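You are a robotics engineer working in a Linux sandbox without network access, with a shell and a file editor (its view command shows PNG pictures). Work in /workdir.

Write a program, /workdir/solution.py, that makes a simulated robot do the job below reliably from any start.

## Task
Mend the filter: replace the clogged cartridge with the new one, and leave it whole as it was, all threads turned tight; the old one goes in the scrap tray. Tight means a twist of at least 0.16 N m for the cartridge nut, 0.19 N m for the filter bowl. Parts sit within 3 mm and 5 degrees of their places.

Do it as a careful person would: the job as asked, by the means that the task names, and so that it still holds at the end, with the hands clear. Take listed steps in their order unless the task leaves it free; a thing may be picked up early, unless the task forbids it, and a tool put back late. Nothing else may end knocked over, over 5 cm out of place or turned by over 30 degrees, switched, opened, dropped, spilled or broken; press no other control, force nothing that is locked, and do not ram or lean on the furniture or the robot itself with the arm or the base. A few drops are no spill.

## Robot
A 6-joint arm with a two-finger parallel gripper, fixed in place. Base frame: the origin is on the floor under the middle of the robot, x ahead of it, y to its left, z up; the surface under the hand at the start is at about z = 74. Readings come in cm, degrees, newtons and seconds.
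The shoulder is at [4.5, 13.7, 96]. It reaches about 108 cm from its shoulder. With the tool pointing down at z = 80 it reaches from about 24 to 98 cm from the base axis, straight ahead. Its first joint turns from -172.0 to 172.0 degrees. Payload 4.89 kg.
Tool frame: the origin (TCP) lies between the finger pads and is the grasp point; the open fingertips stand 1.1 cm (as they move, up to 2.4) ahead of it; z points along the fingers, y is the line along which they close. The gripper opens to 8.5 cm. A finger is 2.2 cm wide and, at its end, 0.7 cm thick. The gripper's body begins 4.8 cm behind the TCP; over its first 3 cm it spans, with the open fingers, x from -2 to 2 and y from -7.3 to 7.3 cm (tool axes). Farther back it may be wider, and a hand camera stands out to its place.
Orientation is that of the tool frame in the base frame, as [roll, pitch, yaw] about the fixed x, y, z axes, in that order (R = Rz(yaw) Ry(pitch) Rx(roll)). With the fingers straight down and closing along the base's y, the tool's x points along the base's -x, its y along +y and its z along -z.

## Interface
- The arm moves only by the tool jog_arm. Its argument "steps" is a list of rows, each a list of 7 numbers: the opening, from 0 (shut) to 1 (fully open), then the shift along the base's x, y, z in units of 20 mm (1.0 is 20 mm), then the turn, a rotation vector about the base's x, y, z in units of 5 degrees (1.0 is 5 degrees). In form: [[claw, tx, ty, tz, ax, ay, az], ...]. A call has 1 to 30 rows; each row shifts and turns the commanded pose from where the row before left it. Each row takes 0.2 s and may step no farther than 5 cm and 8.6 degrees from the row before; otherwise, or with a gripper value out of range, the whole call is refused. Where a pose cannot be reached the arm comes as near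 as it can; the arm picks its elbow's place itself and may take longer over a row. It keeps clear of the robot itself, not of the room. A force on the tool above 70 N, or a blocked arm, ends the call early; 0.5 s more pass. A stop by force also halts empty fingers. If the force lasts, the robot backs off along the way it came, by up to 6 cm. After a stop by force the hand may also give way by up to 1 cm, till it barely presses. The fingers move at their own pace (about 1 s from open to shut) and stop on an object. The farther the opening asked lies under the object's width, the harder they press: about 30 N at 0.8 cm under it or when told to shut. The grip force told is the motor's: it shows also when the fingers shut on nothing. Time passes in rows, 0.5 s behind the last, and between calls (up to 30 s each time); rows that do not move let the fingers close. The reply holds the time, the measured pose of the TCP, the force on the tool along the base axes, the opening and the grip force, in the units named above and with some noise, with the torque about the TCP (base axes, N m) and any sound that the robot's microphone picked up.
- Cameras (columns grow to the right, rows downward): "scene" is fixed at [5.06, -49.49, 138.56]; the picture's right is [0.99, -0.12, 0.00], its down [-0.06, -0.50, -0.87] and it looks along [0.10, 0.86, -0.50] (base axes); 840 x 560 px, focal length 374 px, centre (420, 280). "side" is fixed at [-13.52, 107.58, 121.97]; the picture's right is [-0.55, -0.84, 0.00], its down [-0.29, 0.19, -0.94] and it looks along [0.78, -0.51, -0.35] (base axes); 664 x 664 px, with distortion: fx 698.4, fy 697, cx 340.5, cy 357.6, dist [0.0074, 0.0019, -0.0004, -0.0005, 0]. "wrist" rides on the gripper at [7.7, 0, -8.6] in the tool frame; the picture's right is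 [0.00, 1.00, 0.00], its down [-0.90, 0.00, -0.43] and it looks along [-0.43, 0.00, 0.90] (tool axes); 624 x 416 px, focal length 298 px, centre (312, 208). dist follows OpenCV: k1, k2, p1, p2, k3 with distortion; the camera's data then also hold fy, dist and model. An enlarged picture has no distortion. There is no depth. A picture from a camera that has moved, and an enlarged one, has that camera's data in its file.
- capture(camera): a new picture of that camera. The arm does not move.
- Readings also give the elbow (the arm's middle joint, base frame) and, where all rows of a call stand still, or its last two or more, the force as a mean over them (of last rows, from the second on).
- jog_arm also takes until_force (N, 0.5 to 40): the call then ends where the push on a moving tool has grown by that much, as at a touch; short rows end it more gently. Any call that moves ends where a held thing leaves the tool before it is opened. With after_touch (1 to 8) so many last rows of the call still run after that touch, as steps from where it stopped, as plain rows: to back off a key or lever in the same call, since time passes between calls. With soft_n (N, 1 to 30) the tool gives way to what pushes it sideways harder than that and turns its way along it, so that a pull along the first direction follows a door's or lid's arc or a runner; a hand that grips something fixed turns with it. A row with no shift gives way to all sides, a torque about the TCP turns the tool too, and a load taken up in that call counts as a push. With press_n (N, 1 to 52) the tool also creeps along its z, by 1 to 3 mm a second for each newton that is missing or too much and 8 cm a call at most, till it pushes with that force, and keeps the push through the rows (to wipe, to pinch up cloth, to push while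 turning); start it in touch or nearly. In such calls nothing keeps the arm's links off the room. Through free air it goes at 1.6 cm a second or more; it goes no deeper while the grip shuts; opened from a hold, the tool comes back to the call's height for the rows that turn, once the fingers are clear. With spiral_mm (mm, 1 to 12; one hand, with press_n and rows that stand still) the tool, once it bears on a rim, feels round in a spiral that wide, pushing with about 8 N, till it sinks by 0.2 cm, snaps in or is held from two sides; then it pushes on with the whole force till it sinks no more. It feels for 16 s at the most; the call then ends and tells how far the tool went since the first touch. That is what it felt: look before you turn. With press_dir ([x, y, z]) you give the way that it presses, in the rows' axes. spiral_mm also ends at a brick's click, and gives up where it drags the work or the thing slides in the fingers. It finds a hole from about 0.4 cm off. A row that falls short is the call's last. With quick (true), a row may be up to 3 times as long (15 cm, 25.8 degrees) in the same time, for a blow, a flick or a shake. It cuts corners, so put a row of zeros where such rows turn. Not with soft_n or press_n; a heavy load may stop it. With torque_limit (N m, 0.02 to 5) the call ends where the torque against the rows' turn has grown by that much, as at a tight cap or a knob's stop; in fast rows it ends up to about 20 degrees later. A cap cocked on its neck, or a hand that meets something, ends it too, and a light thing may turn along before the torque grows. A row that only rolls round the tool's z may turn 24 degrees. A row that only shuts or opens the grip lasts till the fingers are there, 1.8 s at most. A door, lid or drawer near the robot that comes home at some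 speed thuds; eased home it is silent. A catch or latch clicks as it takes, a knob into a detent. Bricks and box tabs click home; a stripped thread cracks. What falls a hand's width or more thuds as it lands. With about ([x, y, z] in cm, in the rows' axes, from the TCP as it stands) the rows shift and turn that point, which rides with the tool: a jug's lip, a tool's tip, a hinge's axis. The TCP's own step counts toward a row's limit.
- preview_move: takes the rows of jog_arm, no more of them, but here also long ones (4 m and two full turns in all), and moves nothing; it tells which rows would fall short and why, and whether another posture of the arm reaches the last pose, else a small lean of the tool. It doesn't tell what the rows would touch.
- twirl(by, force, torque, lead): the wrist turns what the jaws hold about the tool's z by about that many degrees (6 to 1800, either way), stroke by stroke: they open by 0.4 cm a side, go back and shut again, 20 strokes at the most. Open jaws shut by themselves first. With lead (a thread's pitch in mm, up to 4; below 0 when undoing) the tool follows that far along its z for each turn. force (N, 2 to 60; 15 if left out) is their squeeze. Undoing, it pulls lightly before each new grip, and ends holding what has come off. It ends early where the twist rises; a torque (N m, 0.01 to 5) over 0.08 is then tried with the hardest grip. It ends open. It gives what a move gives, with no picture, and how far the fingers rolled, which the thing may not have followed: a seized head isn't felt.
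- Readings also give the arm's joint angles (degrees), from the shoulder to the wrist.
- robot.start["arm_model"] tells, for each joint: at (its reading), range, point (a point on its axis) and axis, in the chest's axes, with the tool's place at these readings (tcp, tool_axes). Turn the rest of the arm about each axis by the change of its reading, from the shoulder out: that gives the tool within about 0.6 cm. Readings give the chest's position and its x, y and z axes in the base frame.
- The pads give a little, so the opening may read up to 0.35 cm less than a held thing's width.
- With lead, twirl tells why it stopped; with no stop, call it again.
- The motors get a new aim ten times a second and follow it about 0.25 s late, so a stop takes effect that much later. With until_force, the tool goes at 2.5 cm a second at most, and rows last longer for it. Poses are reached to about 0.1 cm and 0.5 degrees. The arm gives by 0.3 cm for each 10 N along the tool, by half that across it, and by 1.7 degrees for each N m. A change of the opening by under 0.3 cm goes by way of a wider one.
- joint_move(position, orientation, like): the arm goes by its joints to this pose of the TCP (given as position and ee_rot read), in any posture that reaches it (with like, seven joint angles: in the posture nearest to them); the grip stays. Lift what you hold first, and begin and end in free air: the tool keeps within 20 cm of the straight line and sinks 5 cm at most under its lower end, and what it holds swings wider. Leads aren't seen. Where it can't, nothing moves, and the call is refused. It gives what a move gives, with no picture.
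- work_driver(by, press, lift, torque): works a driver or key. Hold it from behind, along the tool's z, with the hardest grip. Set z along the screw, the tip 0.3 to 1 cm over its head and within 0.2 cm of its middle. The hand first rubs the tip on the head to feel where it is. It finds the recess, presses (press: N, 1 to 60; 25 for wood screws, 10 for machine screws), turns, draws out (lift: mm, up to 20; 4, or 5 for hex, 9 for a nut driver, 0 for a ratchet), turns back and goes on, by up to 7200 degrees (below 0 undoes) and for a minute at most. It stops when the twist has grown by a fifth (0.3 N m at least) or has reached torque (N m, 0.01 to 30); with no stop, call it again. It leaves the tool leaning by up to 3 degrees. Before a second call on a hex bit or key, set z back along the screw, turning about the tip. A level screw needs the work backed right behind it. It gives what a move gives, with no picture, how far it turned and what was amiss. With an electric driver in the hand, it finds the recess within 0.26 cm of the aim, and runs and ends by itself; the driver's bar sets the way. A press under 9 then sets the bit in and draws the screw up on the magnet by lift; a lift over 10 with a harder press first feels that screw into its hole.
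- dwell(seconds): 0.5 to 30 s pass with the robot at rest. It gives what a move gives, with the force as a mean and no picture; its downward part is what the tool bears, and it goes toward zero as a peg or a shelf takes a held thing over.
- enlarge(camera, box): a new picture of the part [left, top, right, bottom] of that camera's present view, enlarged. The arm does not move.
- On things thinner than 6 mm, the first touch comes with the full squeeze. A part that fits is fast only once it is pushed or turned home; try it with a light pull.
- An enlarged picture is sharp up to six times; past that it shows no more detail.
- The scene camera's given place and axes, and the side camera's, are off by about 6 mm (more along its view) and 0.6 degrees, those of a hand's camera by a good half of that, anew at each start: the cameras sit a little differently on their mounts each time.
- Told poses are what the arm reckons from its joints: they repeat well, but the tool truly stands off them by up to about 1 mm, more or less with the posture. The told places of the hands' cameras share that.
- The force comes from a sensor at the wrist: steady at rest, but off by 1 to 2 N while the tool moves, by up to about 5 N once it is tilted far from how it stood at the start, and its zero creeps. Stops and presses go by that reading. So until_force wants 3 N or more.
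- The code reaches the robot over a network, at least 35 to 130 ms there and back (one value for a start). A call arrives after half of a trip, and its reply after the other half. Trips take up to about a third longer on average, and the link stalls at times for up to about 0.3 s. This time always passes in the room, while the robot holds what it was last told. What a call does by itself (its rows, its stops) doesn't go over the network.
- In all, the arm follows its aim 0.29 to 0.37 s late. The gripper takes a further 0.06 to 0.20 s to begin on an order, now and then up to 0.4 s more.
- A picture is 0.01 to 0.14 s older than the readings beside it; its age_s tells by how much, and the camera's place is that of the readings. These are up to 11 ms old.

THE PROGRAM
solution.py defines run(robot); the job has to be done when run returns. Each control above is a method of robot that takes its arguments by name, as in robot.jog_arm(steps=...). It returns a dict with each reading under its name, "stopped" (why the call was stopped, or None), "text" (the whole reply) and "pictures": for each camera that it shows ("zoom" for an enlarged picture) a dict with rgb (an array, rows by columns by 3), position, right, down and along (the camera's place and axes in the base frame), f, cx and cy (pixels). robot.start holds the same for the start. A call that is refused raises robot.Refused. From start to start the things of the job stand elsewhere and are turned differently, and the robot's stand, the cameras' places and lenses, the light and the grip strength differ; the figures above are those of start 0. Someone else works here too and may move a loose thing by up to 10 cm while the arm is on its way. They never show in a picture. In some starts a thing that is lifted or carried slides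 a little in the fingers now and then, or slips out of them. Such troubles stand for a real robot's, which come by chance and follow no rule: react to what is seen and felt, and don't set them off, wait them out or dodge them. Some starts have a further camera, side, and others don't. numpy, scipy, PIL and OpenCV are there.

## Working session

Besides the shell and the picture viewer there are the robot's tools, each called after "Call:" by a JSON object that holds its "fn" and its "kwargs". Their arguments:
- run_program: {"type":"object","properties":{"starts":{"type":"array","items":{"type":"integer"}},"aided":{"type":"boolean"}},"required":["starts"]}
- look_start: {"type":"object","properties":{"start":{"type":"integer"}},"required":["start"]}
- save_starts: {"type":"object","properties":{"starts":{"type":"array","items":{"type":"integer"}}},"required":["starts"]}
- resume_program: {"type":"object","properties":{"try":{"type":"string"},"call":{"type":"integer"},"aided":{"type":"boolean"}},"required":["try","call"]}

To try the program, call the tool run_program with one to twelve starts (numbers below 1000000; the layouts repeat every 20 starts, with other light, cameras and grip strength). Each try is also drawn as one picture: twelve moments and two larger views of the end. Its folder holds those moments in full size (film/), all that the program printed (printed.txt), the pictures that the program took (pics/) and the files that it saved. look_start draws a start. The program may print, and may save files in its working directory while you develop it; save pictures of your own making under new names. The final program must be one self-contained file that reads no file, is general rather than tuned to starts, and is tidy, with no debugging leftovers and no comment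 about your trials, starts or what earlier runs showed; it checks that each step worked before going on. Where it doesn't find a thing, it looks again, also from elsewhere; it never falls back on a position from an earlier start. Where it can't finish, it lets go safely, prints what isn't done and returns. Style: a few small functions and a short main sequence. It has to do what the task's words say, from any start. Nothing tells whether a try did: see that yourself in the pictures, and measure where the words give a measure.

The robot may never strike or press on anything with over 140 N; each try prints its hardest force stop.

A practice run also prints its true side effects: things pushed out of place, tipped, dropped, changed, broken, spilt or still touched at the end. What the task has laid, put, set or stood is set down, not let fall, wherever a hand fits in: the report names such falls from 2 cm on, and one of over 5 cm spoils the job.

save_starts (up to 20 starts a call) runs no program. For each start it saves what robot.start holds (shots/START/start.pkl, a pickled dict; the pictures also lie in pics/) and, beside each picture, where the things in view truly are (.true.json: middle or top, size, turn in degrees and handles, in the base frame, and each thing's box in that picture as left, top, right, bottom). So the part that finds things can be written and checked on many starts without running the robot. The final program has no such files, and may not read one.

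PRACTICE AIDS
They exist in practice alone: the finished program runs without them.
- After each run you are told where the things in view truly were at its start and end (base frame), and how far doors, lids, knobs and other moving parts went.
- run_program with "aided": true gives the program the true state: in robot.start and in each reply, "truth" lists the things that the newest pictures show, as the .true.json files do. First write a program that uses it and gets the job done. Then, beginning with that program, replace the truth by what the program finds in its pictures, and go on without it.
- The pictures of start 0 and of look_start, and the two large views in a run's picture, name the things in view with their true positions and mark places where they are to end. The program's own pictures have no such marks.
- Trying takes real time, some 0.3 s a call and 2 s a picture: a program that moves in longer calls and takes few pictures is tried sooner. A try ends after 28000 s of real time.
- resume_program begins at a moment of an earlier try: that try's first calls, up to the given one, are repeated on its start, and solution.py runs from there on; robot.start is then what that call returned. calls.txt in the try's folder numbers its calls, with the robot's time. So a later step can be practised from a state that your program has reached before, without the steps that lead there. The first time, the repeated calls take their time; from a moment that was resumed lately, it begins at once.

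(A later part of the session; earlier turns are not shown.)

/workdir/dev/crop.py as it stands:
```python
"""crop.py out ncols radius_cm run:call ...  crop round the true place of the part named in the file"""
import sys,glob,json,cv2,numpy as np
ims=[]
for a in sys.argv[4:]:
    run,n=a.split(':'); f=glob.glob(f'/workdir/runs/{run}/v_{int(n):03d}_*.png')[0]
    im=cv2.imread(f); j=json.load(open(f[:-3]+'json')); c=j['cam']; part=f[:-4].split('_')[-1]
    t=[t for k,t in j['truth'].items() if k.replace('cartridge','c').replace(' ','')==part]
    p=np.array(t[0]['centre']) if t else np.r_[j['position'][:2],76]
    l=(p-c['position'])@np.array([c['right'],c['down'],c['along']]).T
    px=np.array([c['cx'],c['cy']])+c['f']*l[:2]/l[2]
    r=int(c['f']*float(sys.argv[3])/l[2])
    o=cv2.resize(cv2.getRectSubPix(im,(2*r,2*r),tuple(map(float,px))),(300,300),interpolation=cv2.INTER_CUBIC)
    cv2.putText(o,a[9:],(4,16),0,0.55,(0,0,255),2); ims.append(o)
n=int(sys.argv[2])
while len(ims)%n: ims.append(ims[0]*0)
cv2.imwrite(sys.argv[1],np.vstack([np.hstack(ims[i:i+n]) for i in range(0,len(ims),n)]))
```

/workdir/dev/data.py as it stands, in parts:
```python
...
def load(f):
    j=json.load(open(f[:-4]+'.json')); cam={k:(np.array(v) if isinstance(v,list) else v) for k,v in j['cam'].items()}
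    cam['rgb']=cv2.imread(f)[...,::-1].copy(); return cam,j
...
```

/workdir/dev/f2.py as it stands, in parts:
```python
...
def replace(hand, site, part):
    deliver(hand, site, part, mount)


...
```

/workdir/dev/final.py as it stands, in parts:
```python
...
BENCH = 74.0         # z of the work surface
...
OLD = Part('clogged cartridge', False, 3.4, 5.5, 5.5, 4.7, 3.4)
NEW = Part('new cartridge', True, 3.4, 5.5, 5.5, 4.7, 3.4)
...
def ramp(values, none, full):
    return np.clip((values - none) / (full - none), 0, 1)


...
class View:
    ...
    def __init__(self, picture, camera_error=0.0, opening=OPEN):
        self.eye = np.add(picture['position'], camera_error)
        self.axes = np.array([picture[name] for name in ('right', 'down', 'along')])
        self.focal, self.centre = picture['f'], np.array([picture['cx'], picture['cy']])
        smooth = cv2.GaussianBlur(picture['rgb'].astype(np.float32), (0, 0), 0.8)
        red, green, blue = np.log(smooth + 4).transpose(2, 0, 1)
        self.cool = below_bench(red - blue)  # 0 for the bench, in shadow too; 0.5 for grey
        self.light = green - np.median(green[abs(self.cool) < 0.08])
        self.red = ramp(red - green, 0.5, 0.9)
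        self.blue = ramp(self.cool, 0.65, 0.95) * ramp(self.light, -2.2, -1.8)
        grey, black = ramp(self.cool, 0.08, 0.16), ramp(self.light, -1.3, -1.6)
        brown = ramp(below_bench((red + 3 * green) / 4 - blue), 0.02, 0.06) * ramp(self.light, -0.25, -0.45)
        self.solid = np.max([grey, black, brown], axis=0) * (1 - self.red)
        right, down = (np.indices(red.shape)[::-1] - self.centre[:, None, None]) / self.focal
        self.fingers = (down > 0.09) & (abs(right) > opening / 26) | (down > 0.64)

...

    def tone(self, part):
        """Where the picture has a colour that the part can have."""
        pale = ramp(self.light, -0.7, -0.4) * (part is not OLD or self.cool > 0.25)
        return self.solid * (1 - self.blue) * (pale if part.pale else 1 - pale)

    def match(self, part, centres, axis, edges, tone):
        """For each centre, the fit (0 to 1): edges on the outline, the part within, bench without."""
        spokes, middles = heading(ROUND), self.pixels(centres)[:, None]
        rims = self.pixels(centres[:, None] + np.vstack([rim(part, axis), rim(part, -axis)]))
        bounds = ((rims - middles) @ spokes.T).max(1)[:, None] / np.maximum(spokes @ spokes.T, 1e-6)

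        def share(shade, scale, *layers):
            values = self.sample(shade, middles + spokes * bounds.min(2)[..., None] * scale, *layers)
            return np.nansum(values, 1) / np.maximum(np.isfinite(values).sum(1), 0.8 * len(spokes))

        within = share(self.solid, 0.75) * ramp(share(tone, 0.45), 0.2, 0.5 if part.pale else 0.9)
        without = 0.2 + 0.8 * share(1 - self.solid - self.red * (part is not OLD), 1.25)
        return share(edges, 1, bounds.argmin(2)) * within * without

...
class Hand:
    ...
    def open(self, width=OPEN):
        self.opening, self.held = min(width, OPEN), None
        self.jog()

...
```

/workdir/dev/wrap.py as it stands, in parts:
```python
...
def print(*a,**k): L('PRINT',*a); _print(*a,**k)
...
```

View /workdir/m.png

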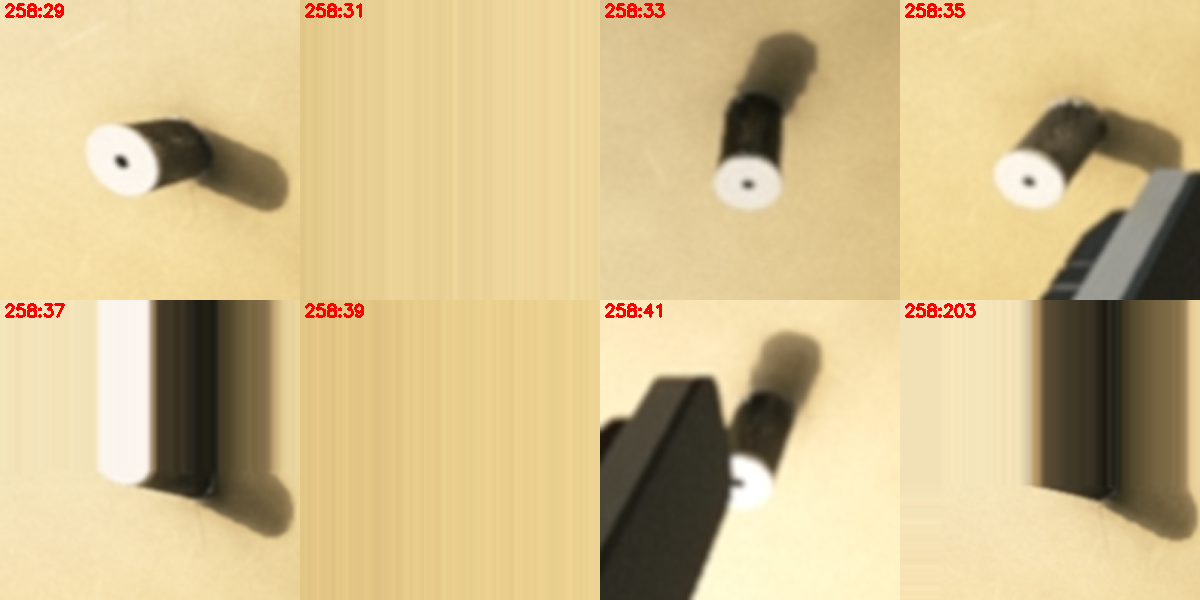

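```bash
cd /workdir; grep -B5 "did not pass" runs/028_start252/log.txt | grep -v HOOK | grep "lower<\|find_part" | cut -c1-130; python dev/crop.py m.png 4 4 028_start244:208 028_start244:210 028_start253:331 028_start253:333 028_start259:322 028_start259:324 $(ls runs/028_start252/v_*see_below_newc.png | sed -n '3p;4p' | sed 's/.*v_0*\([0-9]*\)_.*/028_start252:\1/'); awk '$1>=336 && $1<=358' runs/028_start253/log.txt | grep -v "^ " | cut -c1-140 | head -16; grep "HOOK before" runs/028_start253/log.txt | uniq | tail -12 | tr '\n' ' '
```

```text
   = find_part [0.72, [61.23, 31.83], [0.0, 0.0, 1.0]] cpu0.5
210 newc lower<grip_crosswise<pick_up t397.0 p[61.33, 31.75, 79.97] r[-179.8, 0.1, 157.1] F[0.1, 0.3, 0.2] Tz0.0 w5.85 g0 stopped 
   = find_part [0.67, [61.32, 31.9], [0.0, 0.0, 1.0]] cpu0.4
221 newc lower<grip_crosswise<pick_up t417.5 p[61.36, 31.87, 79.91] r[-179.7, 0.0, 157.2] F[-0.4, 0.3, 1.0] Tz-0.03 w5.85 g0 stopp
   = find_part [0.69, [61.37, 31.98], [0.0, 0.0, 1.0]] cpu0.4
236 newc lower<grip_crosswise<pick_up t452.2 p[61.39, 32.03, 79.83] r[-179.8, 0.0, 157.5] F[-0.2, 0.1, 0.3] Tz-0.01 w5.85 g0 stopp
   = find_part [0.63, [61.33, 31.92], [0.0, 0.0, 1.0]] cpu0.3
249 newc lower<grip_crosswise<pick_up t480.7 p[61.29, 31.85, 79.9] r[-179.9, 0.1, 157.2] F[-0.4, 0.0, 0.9] Tz-0.02 w5.85 g0 stoppe
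   = find_part [0.63, [61.21, 31.89], [0.0, 0.0, 1.0]] cpu0.4
260 newc lower<grip_crosswise<pick_up t505.2 p[61.28, 31.96, 79.73] r[-179.8, 0.0, 157.3] F[-0.2, 0.0, 0.4] Tz-0.01 w5.85 g0 stopp
336 cnut lower<grip_crosswise<pick_up t707.0 p[32.03, 55.94, 76.55] r[-179.9, -0.4, 30.6] F[0.3, -0.8, 0.5] Tz0.01 w4.92 g0
337 cnut open<take<grip_crosswise t708.6 p[32.03, 55.94, 76.54] r[-179.9, -0.4, 30.6] F[0.37, -0.9, 0.41] Tz0.01 w2.76 g36
338 cnut open<take<grip_crosswise t710.0 p[32.03, 55.94, 76.54] r[-179.9, -0.4, 30.6] F[0.37, -0.86, 0.41] Tz0.01 w4.84 g0
339 cnut travel<overlook<search t712.5 p[32.02, 55.96, 89.87] r[-179.9, -0.4, 30.6] F[0.2, -0.9, -0.4] Tz-0.02 w4.84 g0
340 cnut travel<overlook<search t717.1 p[20.81, 36.95, 106.02] r[-179.9, 0.1, -119.2] F[0.5, -0.3, -0.5] Tz-0.01 w4.84 g0
341 cnut open<look<search t718.7 p[20.82, 36.95, 106.01] r[-179.9, 0.1, -119.2] F[0.45, -0.54, -0.31] Tz-0.01 w8.52 g0
342 cnut look<search<locate PIC
343 cnut travel<overlook<search t723.7 p[38.45, 68.28, 105.99] r[-179.8, 0.0, -119.2] F[0.2, -0.7, 0.2] Tz-0.01 w8.52 g0
344 cnut look<search<locate PIC
345 cnut travel<overlook<search t728.2 p[20.83, 37.01, 106.03] r[-179.6, -0.1, -29.3] F[0.3, -0.9, 0.3] Tz0.02 w8.52 g0
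346 cnut look<search<locate PIC
347 cnut travel<pick_up<fetch t734.5 p[32.38, 56.06, 89.88] r[-179.8, -0.2, 170.2] F[0.3, -0.6, 0.1] Tz-0.01 w8.52 g0
348 cnut look<see_below<pick_up PIC
349 cnut travel<overlook<search t738.5 p[30.15, 26.4, 105.91] r[-180.0, -0.3, -138.8] F[0.1, -0.7, 0.1] Tz0.02 w8.52 g0
350 cnut look<search<free_spot PIC
351 cnut travel<grip_fallen<tip t742.2 p[31.97, 56.27, 90.0] r[180.0, -0.2, -135.1] F[0.4, -1.1, 0.5] Tz0.01 w8.52 g0
HOOK before [55.9, 48.8, 80.1] HOOK before [44.7, 70.1, 90.2] HOOK before [45.3, 69.5, 77.1] HOOK before [62.2, 56.2, 76.7] HOOK before [55.1, 31.6, 74.9] HOOK before [52.3, 30.6, 74.9] HOOK before [52.3, 30.4, 74.9] HOOK before [32.0, 56.1, 75.2] HOOK before [32.2, 55.9, 75.2] HOOK before [32.2, 65.9, 75.3] HOOK before [69.8, 32.7, 74.9] HOOK before [45.3, 40.4, 78.4] 
```

View /workdir/m.png

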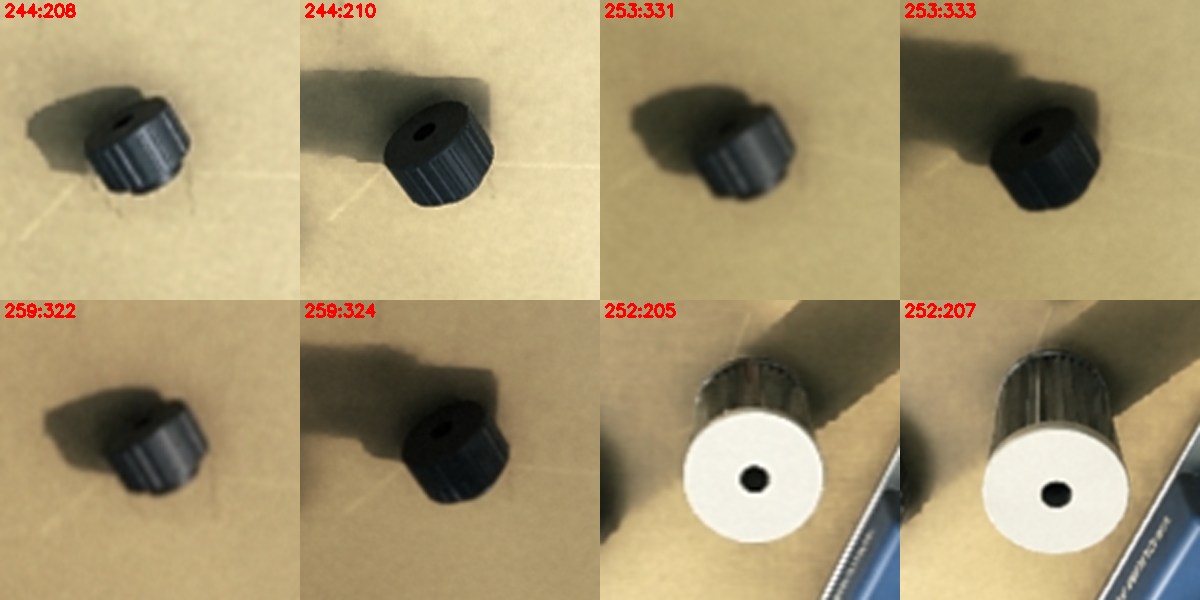

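```bash
cd /workdir/dev; cat ev.py; cat data.py; nproc
```

```text
from data import *
import sys,importlib,pickle,time,re
from multiprocessing import Pool
cv2.setNumThreads(1)
m=importlib.import_module(sys.argv[1]); globals().update({k:v for k,v in vars(m).items() if not k.startswith('__')})
P={'cnut':NUT,'cloggedc':OLD,'newc':NEW,'filterbowl':BOWL,'cartridge':NEW,'nut':NUT,'bowl':BOWL}
def samples():
    S=[]
    for f in sorted(glob.glob('/workdir/runs/0[12]*/v_*.png')):
        if not os.path.exists(f[:-4]+'.json'): continue
        w=f[:-4].split('/')[-1].split('_'); kind='_'.join(w[2:-1])
        if w[-1] not in P or kind not in('far','hover','over','search','see_below'): continue
        j=json.load(open(f[:-4]+'.json')); part=P[w[-1]]; T=j['truth']
        if '022_start117' in f and part is BOWL: continue
        if part.name not in T or 'scrap' not in T: continue
        t=T[part.name]; c=np.array(t['centre']); axis=np.array(T['scrap']['top'][:2])+[10.6,-20.5]
        if c[2]<73 or c[2]>79 or np.linalg.norm(c[:2]-axis)<4.5 or 12<t['tilt']<78 or 102<t['tilt']<168: continue
        cam=j['cam']; px=proj({k:np.array(v) for k,v in cam.items()},c)
        if not(30<px[0]<594 and 25<px[1]<(240 if abs(px[0]-312)>70 else 370)): continue
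        lying=abs(t['tilt']-90)<20
        tray=np.linalg.norm(c[:2]-T['scrap']['top'][:2])<6.5
        S.append(dict(f=f,part=w[-1],c=c,lying=lying,flip=t['tilt']>160,yaw=t['yaw']+90,axis=axis,tray=tray,near=cam['position'][2]<105,
            oth=[(np.array(T[p.name]['centre'][:2]),p.width/2) for p in(BOWL,NUT,OLD,NEW) if p!=part and p.name in T]))
    return S
def one(s):
    cam,j=load(s['f']); part=P[s['part']]; t0=time.process_time(); v=View(cam,0,j['w']); oth=[(s['axis'],3.5)]+s['oth']
    a=v.find_part(part,oth,s['c'][:2],6 if s['near'] else 40); cpu=time.process_time()-t0
    r=dict(s,fit=a.fit,xy=a.xy,ax=a.axis,cpu=cpu,name=part.name)
    r['err']=99 if a.xy is None else np.linalg.norm(a.xy-s['c'][:2])
    r['pose']=a.xy is not None and (bool(a.axis[2])!=s['lying']) and (not s['lying'] or abs(a.axis[:2]@heading(s['yaw']))>0.94)
    if FALSE and not s['near']:
        b=v.find_part(part,oth+[(s['c'][:2],4)],s['c'][:2],40); r['false']=b.fit; r['fxy']=b.xy
    return r
FALSE='-f' in sys.argv
if __name__=='__main__':
    S=samples(); only=[a for a in sys.argv[2:] if a[0]!='-']
    if only: S=[s for s in S if P[s['part']].name.split()[0] in only or P[s['part']].name.split()[1] in only]
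    if '-h' in sys.argv: S=S[::2]
    R=Pool(2).map(one,S,4); pickle.dump(R,open('ev.pkl','wb'))
    print(len(R),'cpu %.2f'%np.mean([r['cpu'] for r in R]))
    keys=sorted({(r['name'],r['lying'],r['tray'],r['near']) for r in R})
    for k in keys:
        G=[r for r in R if (r['name'],r['lying'],r['tray'],r['near'])==k]
        ok=[r for r in G if r['err']<2]; 
        print(f"{k[0]:18s}{'lying' if k[1] else 'up':6s}{'tray' if k[2] else '':5s}{'near' if k[3] else 'far':5s} n{len(G):4d} lost{len(G)-len(ok):3d} pose{sum(not r['pose'] for r in ok):3d}",
          'fit',np.percentile([r['fit'] for r in ok] or [0],[0,10,50]).round(2),'err',np.percentile([r['err'] for r in ok] or [0],[50,90]).round(2),
          *(['false',np.percentile([r['false'] for r in G],[50,90,100]).round(2)] if 'false' in G[0] else []))
import os, glob, json, cv2, numpy as np
def load(f):
    j=json.load(open(f[:-4]+'.json')); cam={k:(np.array(v) if isinstance(v,list) else v) for k,v in j['cam'].items()}
    cam['rgb']=cv2.imread(f)[...,::-1].copy(); return cam,j
def files(*pats): return sorted(f for p in pats for f in glob.glob(f'/workdir/runs/0[1-9]*/v_*{p}.png') if os.path.exists(f[:-4]+'.json'))
def proj(cam,P):
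    d=np.asarray(P)-cam['position']; z=d@cam['along']
    return np.stack([cam['cx']+cam['f']*(d@cam['right'])/z,cam['cy']+cam['f']*(d@cam['down'])/z],-1)
2
```

```bash
cd /workdir/dev; python - <<'EOF'
s=open('ev.py').read()
s=s.replace("""        if '022_start117'""","""        if not T and part is NEW and int(w[1])<50 and kind=='search' and f.split('/')[-2]>'024':
            T=LAY[int(f.split('/')[-2].split('start')[1])%20]
        if '022_start117'""")
s=s.replace("def samples():","""LAY={}
for f in sorted(glob.glob('/workdir/runs/0[12]*/v_0[0-4]*.json')):
    T=json.load(open(f))['truth']
    if 'new cartridge' in T and 'scrap' in T and f.split('/')[-2]>'016': LAY.setdefault(int(f.split('/')[-2].split('start')[1])%20,T)
def samples():""")
open('ev.py','w').write(s)
EOF
cp final.py cand.py
python - <<'EOF'
s=open('/workdir/dev/cand.py').read()
a="        within = share(self.solid, 0.75) * ramp(share(tone, 0.45), 0.2, 0.5 if part.pale else 0.9)\n"
assert a in s
s=s.replace(a,"""        tint = ramp(share(tone, 0.65), 0.1, 0.3) if part.pale else ramp(share(tone, 0.45), 0.2, 0.9)
        within = share(self.solid, 0.75) * tint
""")
open('/workdir/dev/cand.py','w').write(s)
EOF
time python ev.py final -f new; cp ev.pkl ev_a.pkl
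```

```text
440 cpu 1.14
new cartridge     up         far   n 189 lost  9 pose  3 fit [0.2  0.37 0.72] err [0.41 0.74] false [0.25 0.33 0.42]
new cartridge     up         near  n 172 lost  0 pose  0 fit [0.44 0.77 0.95] err [0.29 0.55]
new cartridge     lying      far   n  49 lost  1 pose  1 fit [0.33 0.51 0.66] err [0.32 0.74] false [0.26 0.33 0.37]
new cartridge     lying      near  n  30 lost  0 pose  0 fit [0.51 0.54 0.78] err [0.24 0.5 ]
real	7m30.579s
user	14m16.036s
sys	0m31.792s
```

```bash
cd /workdir/dev; time python ev.py cand -f new; cp ev.pkl ev_b.pkl
```

```text
440 cpu 1.16
new cartridge     up         far   n 189 lost  6 pose  2 fit [0.2  0.4  0.71] err [0.37 0.69] false [0.25 0.33 0.42]
new cartridge     up         near  n 172 lost  0 pose  0 fit [0.44 0.77 0.95] err [0.29 0.55]
new cartridge     lying      far   n  49 lost  1 pose  1 fit [0.39 0.52 0.66] err [0.32 0.74] false [0.28 0.34 0.42]
new cartridge     lying      near  n  30 lost  0 pose  0 fit [0.52 0.56 0.78] err [0.24 0.5 ]
real	7m39.962s
user	14m34.100s
sys	0m31.747s
```

```bash
cd /workdir/dev; cat sv.py | head -30; python sv.py cand "(fit<0.5 or err>2) and not near" 24
```

```text
from data import *
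import sys,importlib,pickle
m=importlib.import_module(sys.argv[1]); globals().update({k:v for k,v in vars(m).items() if not k.startswith('__')})
P={p.name:p for p in(NUT,OLD,NEW,BOWL)}
R=[r for r in pickle.load(open('ev.pkl','rb')) if eval(sys.argv[2],{},r)]
N=int(sys.argv[3]) if len(sys.argv)>3 else 24
false='-f' in sys.argv
print(len(R)); R=R[::max(1,len(R)//N)][:N]; rows=[]; W=150
for r in R:
    part=P[r['name']]; cam,j=load(r['f']); v=View(cam,0,j['w']); c=np.r_[r['fxy'],r['c'][2]] if false else r['c']; px=v.pixels(c)
    h=int(max(part.height,3)*0.8*v.focal/np.linalg.norm(c-v.eye))+8; K=W/(2*h); M=np.array([[K,0,(h-px[0])*K],[0,K,(h-px[1])*K]])
    ims=[cv2.warpAffine(np.ascontiguousarray(i),M,(W,W),flags=cv2.INTER_LINEAR) for i in (np.uint8(255*(cam['rgb'][...,::-1]/255)**0.7),np.uint8(np.dstack([v.solid*200,v.solid*120+v.tone(part)*100,v.solid*120+v.tone(part)*100])))]
    if r['xy'] is not None and not false:
        ax=r['ax']; cc=np.r_[r['xy'],74+(part.height if ax[2] else part.width)/2]
        Q=v.pixels(cc+np.vstack([rim(part,ax),rim(part,-ax)])); Q=(Q@M[:,:2].T+M[:,2]).clip(-999,999).astype(np.int32); cv2.polylines(ims[1],[cv2.convexHull(Q)],True,(0,255,0) if ax[2] else (0,0,255),1)
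    cv2.putText(ims[0],f"{r['false'] if false else r['fit']:.2f} {r['f'].split('start')[1][:9]}",(2,12),0,0.42,(255,0,0),1); rows.append(np.hstack(ims))
while len(rows)%6: rows.append(rows[0]*0)
cv2.imwrite('../m.png',np.vstack([np.hstack(rows[i:i+6]) for i in range(0,len(rows),6)]))
54
```

View /workdir/m.png

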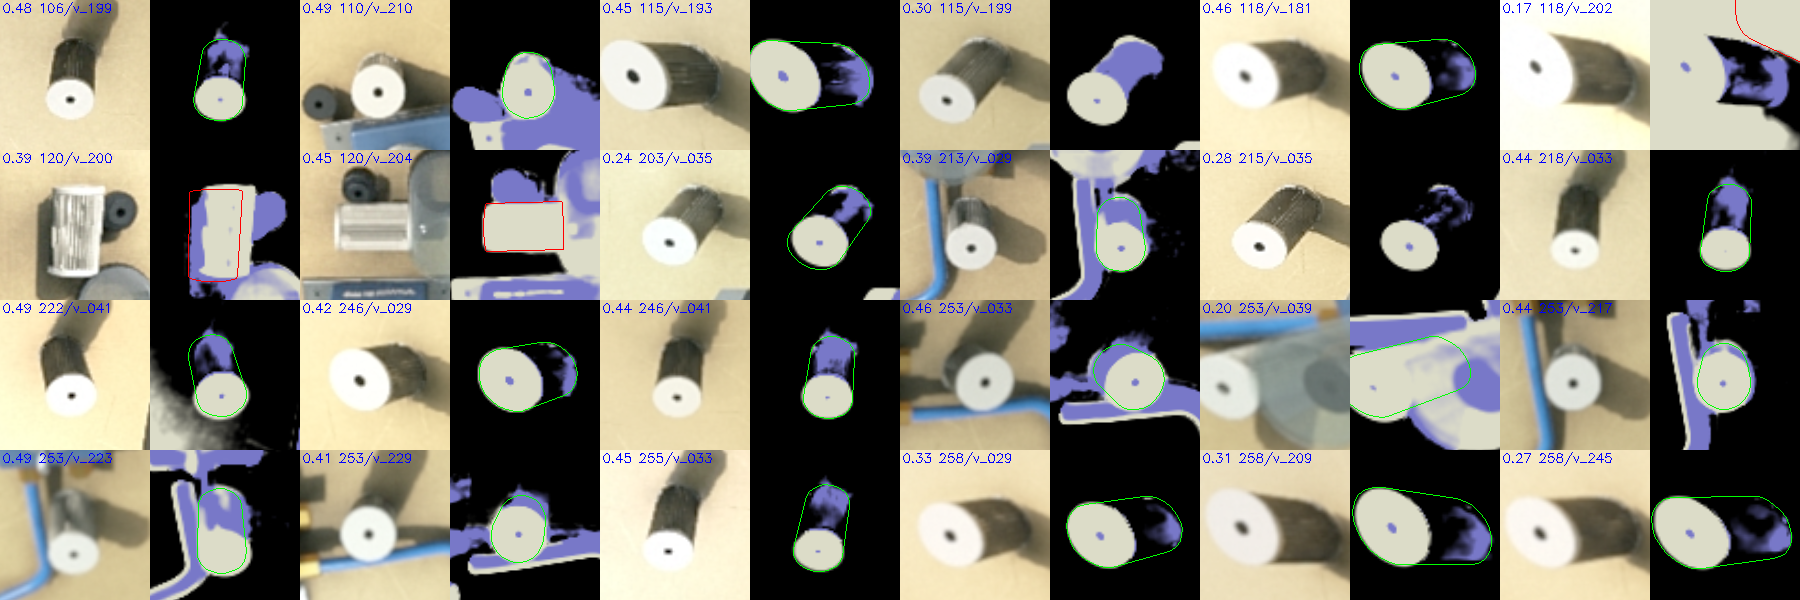

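```bash
cd /workdir/dev; python - <<'EOF'
s=open('cand.py').read()
def rep(a,b,c=1):
    global s
    assert s.count(a)==c,(a,s.count(a))
    s=s.replace(a,b)
rep("        within = share(self.solid, 0.75) * tint\n","        within = share(np.maximum(self.solid, self.dim) if part.pale else self.solid, 0.75) * tint\n")
rep("        self.red = ramp(red - green, 0.5, 0.9)\n","        self.dim = ramp(self.light, -0.5, -0.8)\n        self.red = ramp(red - green, 0.5, 0.9)\n")
open('cand.py','w').write(s)
EOF
time python ev.py cand new bowl -h
cd ..; python - <<'EOF'
import glob,re,numpy as np
for f in sorted(glob.glob('runs/02[0-8]*/log.txt')):
    last={}; L=open(f).read().split('\n'); part=None
    for i,l in enumerate(L):
        m=re.match(r'\d+ (\w+) look<.*PIC',l)
        if m: part=m.group(1)
        if 'slipped' in l or 'lay on' in l or 'stood on' in l: last.pop(part,None); last={}
        m=re.match(r'   = find_part \[([\d.]+), \[([\d.]+), ([\d.]+)\], \[0.0, 0.0, 1.0',l)
        if m and float(m.group(1))>0.7:
            p=np.array([float(m.group(2)),float(m.group(3))])
            if part in last and np.linalg.norm(p-last[part])>3: print(f[5:17],part,last[part],p,'r %.0f->%.0f d %.1f'%(np.linalg.norm(last[part]),np.linalg.norm(p),np.linalg.norm(p-last[part])))
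            last[part]=p
EOF
```

```text
427 cpu 1.21
filter bowl       up         far   n  40 lost  0 pose  0 fit [0.35 0.5  0.82] err [0.41 1.19]
filter bowl       up         near  n  94 lost  0 pose  0 fit [0.19 0.75 0.88] err [0.31 0.63]
filter bowl       lying      far   n  46 lost  0 pose  0 fit [0.28 0.5  0.63] err [0.39 0.67]
filter bowl       lying      near  n  26 lost  0 pose  0 fit [0.34 0.6  0.71] err [0.36 0.61]
new cartridge     up         far   n  96 lost  3 pose  1 fit [0.2  0.55 0.8 ] err [0.36 0.71]
new cartridge     up         near  n  86 lost  0 pose  0 fit [0.49 0.79 0.95] err [0.27 0.55]
new cartridge     lying      far   n  23 lost  1 pose  1 fit [0.49 0.56 0.67] err [0.31 0.72]
new cartridge     lying      near  n  16 lost  0 pose  0 fit [0.52 0.57 0.78] err [0.28 0.47]
020_start23/ filterbowl [57.01 34.97] [57.82 39.99] r 67->70 d 5.1
020_start25/ cnut [73.92 24.2 ] [72.64 15.09] r 78->74 d 9.2
020_start28/ filterbowl [52.17 25.37] [44.82 21.45] r 58->50 d 8.3
020_start30/ filterbowl [39.67 39.78] [42.42 44.17] r 56->61 d 5.2
020_start30/ filterbowl [42.42 44.17] [44.66 48.14] r 61->66 d 4.6
021_start105 filterbowl [60.19 42.47] [63.56 35.62] r 74->73 d 7.6
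022_start113 newc [61.98 56.13] [67.18 63.08] r 84->92 d 8.7
024_start202 filterbowl [59.16 33.2 ] [55.18 28.98] r 68->62 d 5.8
024_start207 newc [33.75 54.78] [29.52 50.75] r 64->59 d 5.8
024_start208 filterbowl [53.02 25.2 ] [48.87 20.8 ] r 59->53 d 6.0
024_start211 cnut [46.54 59.34] [49.96 53.99] r 75->74 d 6.3
025_start214 filterbowl [58.96 33.34] [54.92 40.84] r 68->68 d 8.5
025_start217 newc [54.07 35.59] [58.33 32.69] r 65->67 d 5.2
025_start219 cnut [33.69 39.21] [68.04 22.81] r 52->72 d 38.1
025_start219 cnut [68.04 22.81] [46.44 42.68] r 72->63 d 29.3
025_start220 newc [59.85 44.3 ] [58.96 35.37] r 74->69 d 9.0
026_start205 cnut [57.16 28.92] [87.4  29.14] r 64->92 d 30.2
026_start225 newc [71.44 35.79] [65.93 39.04] r 80->77 d 6.4
026_start225 filterbowl [60.47 41.19] [60.96 45.56] r 73->76 d 4.4
026_start228 newc [50.4  42.65] [59.21 43.97] r 66->74 d 8.9
026_start229 newc [51.15 36.67] [42.92 37.31] r 63->57 d 8.3
026_start230 filterbowl [39.72 38.81] [38.59 34.  ] r 56->51 d 4.9
026_start231 filterbowl [60.65 38.53] [57.46 43.11] r 72->72 d 5.6
027_start242 cnut [53.14 45.46] [58.9  48.96] r 70->77 d 6.7
027_start243 filterbowl [60.32 40.18] [48.59 47.95] r 72->68 d 14.1
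027_start246 filterbowl [55.18 38.62] [67.4  33.42] r 67->75 d 13.3
027_start246 newc [78.24 31.43] [81.33 37.9 ] r 84->90 d 7.2
027_start249 cnut [58.87 21.12] [39.48 34.9 ] r 63->53 d 23.8
027_start251 newc [54.81 48.91] [52.54 39.08] r 73->65 d 10.1
028_start244 cnut [44.24 35.31] [75.78 31.52] r 57->82 d 31.8
028_start254 filterbowl [63.43 34.12] [52.86 43.45] r 72->68 d 14.1
028_start256 filterbowl [35.71 44.29] [44.69 33.32] r 57->56 d 14.2
028_start257 cnut [67.39 25.1 ] [41.55 38.33] r 72->57 d 29.0
real	4m31.444s
user	8m18.405s
sys	0m24.482s
```

```bash
cd /workdir/dev; python - <<'EOF'
s=open('cand.py').read()
def rep(a,b,c=1):
    global s
    assert s.count(a)==c,(a,s.count(a))
    s=s.replace(a,b)
rep('''    def tone(self, part):
        """Where the picture has a colour that the part can have."""
        pale = ramp(self.light, -0.7, -0.4) * (part is not OLD or self.cool > 0.25)
        return self.solid * (1 - self.blue) * (pale if part.pale else 1 - pale)
''','''    def tone(self, part):
        """Where the picture has a colour that the part can have, but not on wide things like the board."""
        span = round(11 * self.focal / (self.eye[2] - BENCH))
        wide = cv2.morphologyEx(cv2.medianBlur(np.uint8(self.solid > 0.5), 15), cv2.MORPH_OPEN, np.ones((span, span)))
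        pale = ramp(self.light, -0.7, -0.4) * (part is not OLD or self.cool > 0.25)
        return self.solid * (1 - wide) * (1 - self.blue) * (pale if part.pale else 1 - pale)
''')
open('cand.py','w').write(s)
s=open('ev.py').read()
rep("    if '-h' in sys.argv","    if '-F' in sys.argv: S=[s for s in S if not s['near']]\n    if '-h' in sys.argv")
open('ev.py','w').write(s)
EOF
time python ev.py cand -h -F -f; python sv.py cand "false>0.27" 24 -f
```

```text
399 cpu 1.25
cartridge nut     up         far   n  47 lost  0 pose  6 fit [0.32 0.52 0.75] err [0.41 0.62] false [0.21 0.26 0.33]
cartridge nut     lying      far   n  21 lost  0 pose 10 fit [0.23 0.43 0.6 ] err [0.33 0.96] false [0.18 0.23 0.28]
clogged cartridge up         far   n  10 lost  0 pose  0 fit [0.28 0.33 0.52] err [0.7  1.02] false [0.07 0.14 0.15]
clogged cartridge up    tray far   n  19 lost  0 pose  0 fit [0.27 0.47 0.73] err [0.33 0.65] false [0.15 0.27 0.31]
clogged cartridge lying      far   n  84 lost  1 pose  4 fit [0.22 0.33 0.38] err [0.45 0.75] false [0.15 0.2  0.25]
clogged cartridge lying tray far   n   8 lost  0 pose  1 fit [0.35 0.39 0.62] err [0.23 0.96] false [0.15 0.21 0.22]
filter bowl       up         far   n  47 lost  0 pose  0 fit [0.39 0.65 0.82] err [0.39 1.01] false [0.12 0.3  0.46]
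filter bowl       lying      far   n  45 lost  0 pose  1 fit [0.31 0.5  0.63] err [0.4  0.69] false [0.18 0.27 0.39]
new cartridge     up         far   n  93 lost  0 pose  1 fit [0.4  0.49 0.79] err [0.36 0.65] false [0.23 0.32 0.42]
new cartridge     lying      far   n  25 lost  1 pose  1 fit [0.44 0.54 0.68] err [0.3  0.74] false [0.25 0.34 0.42]
44
real	7m49.740s
user	15m6.578s
sys	0m18.899s
```

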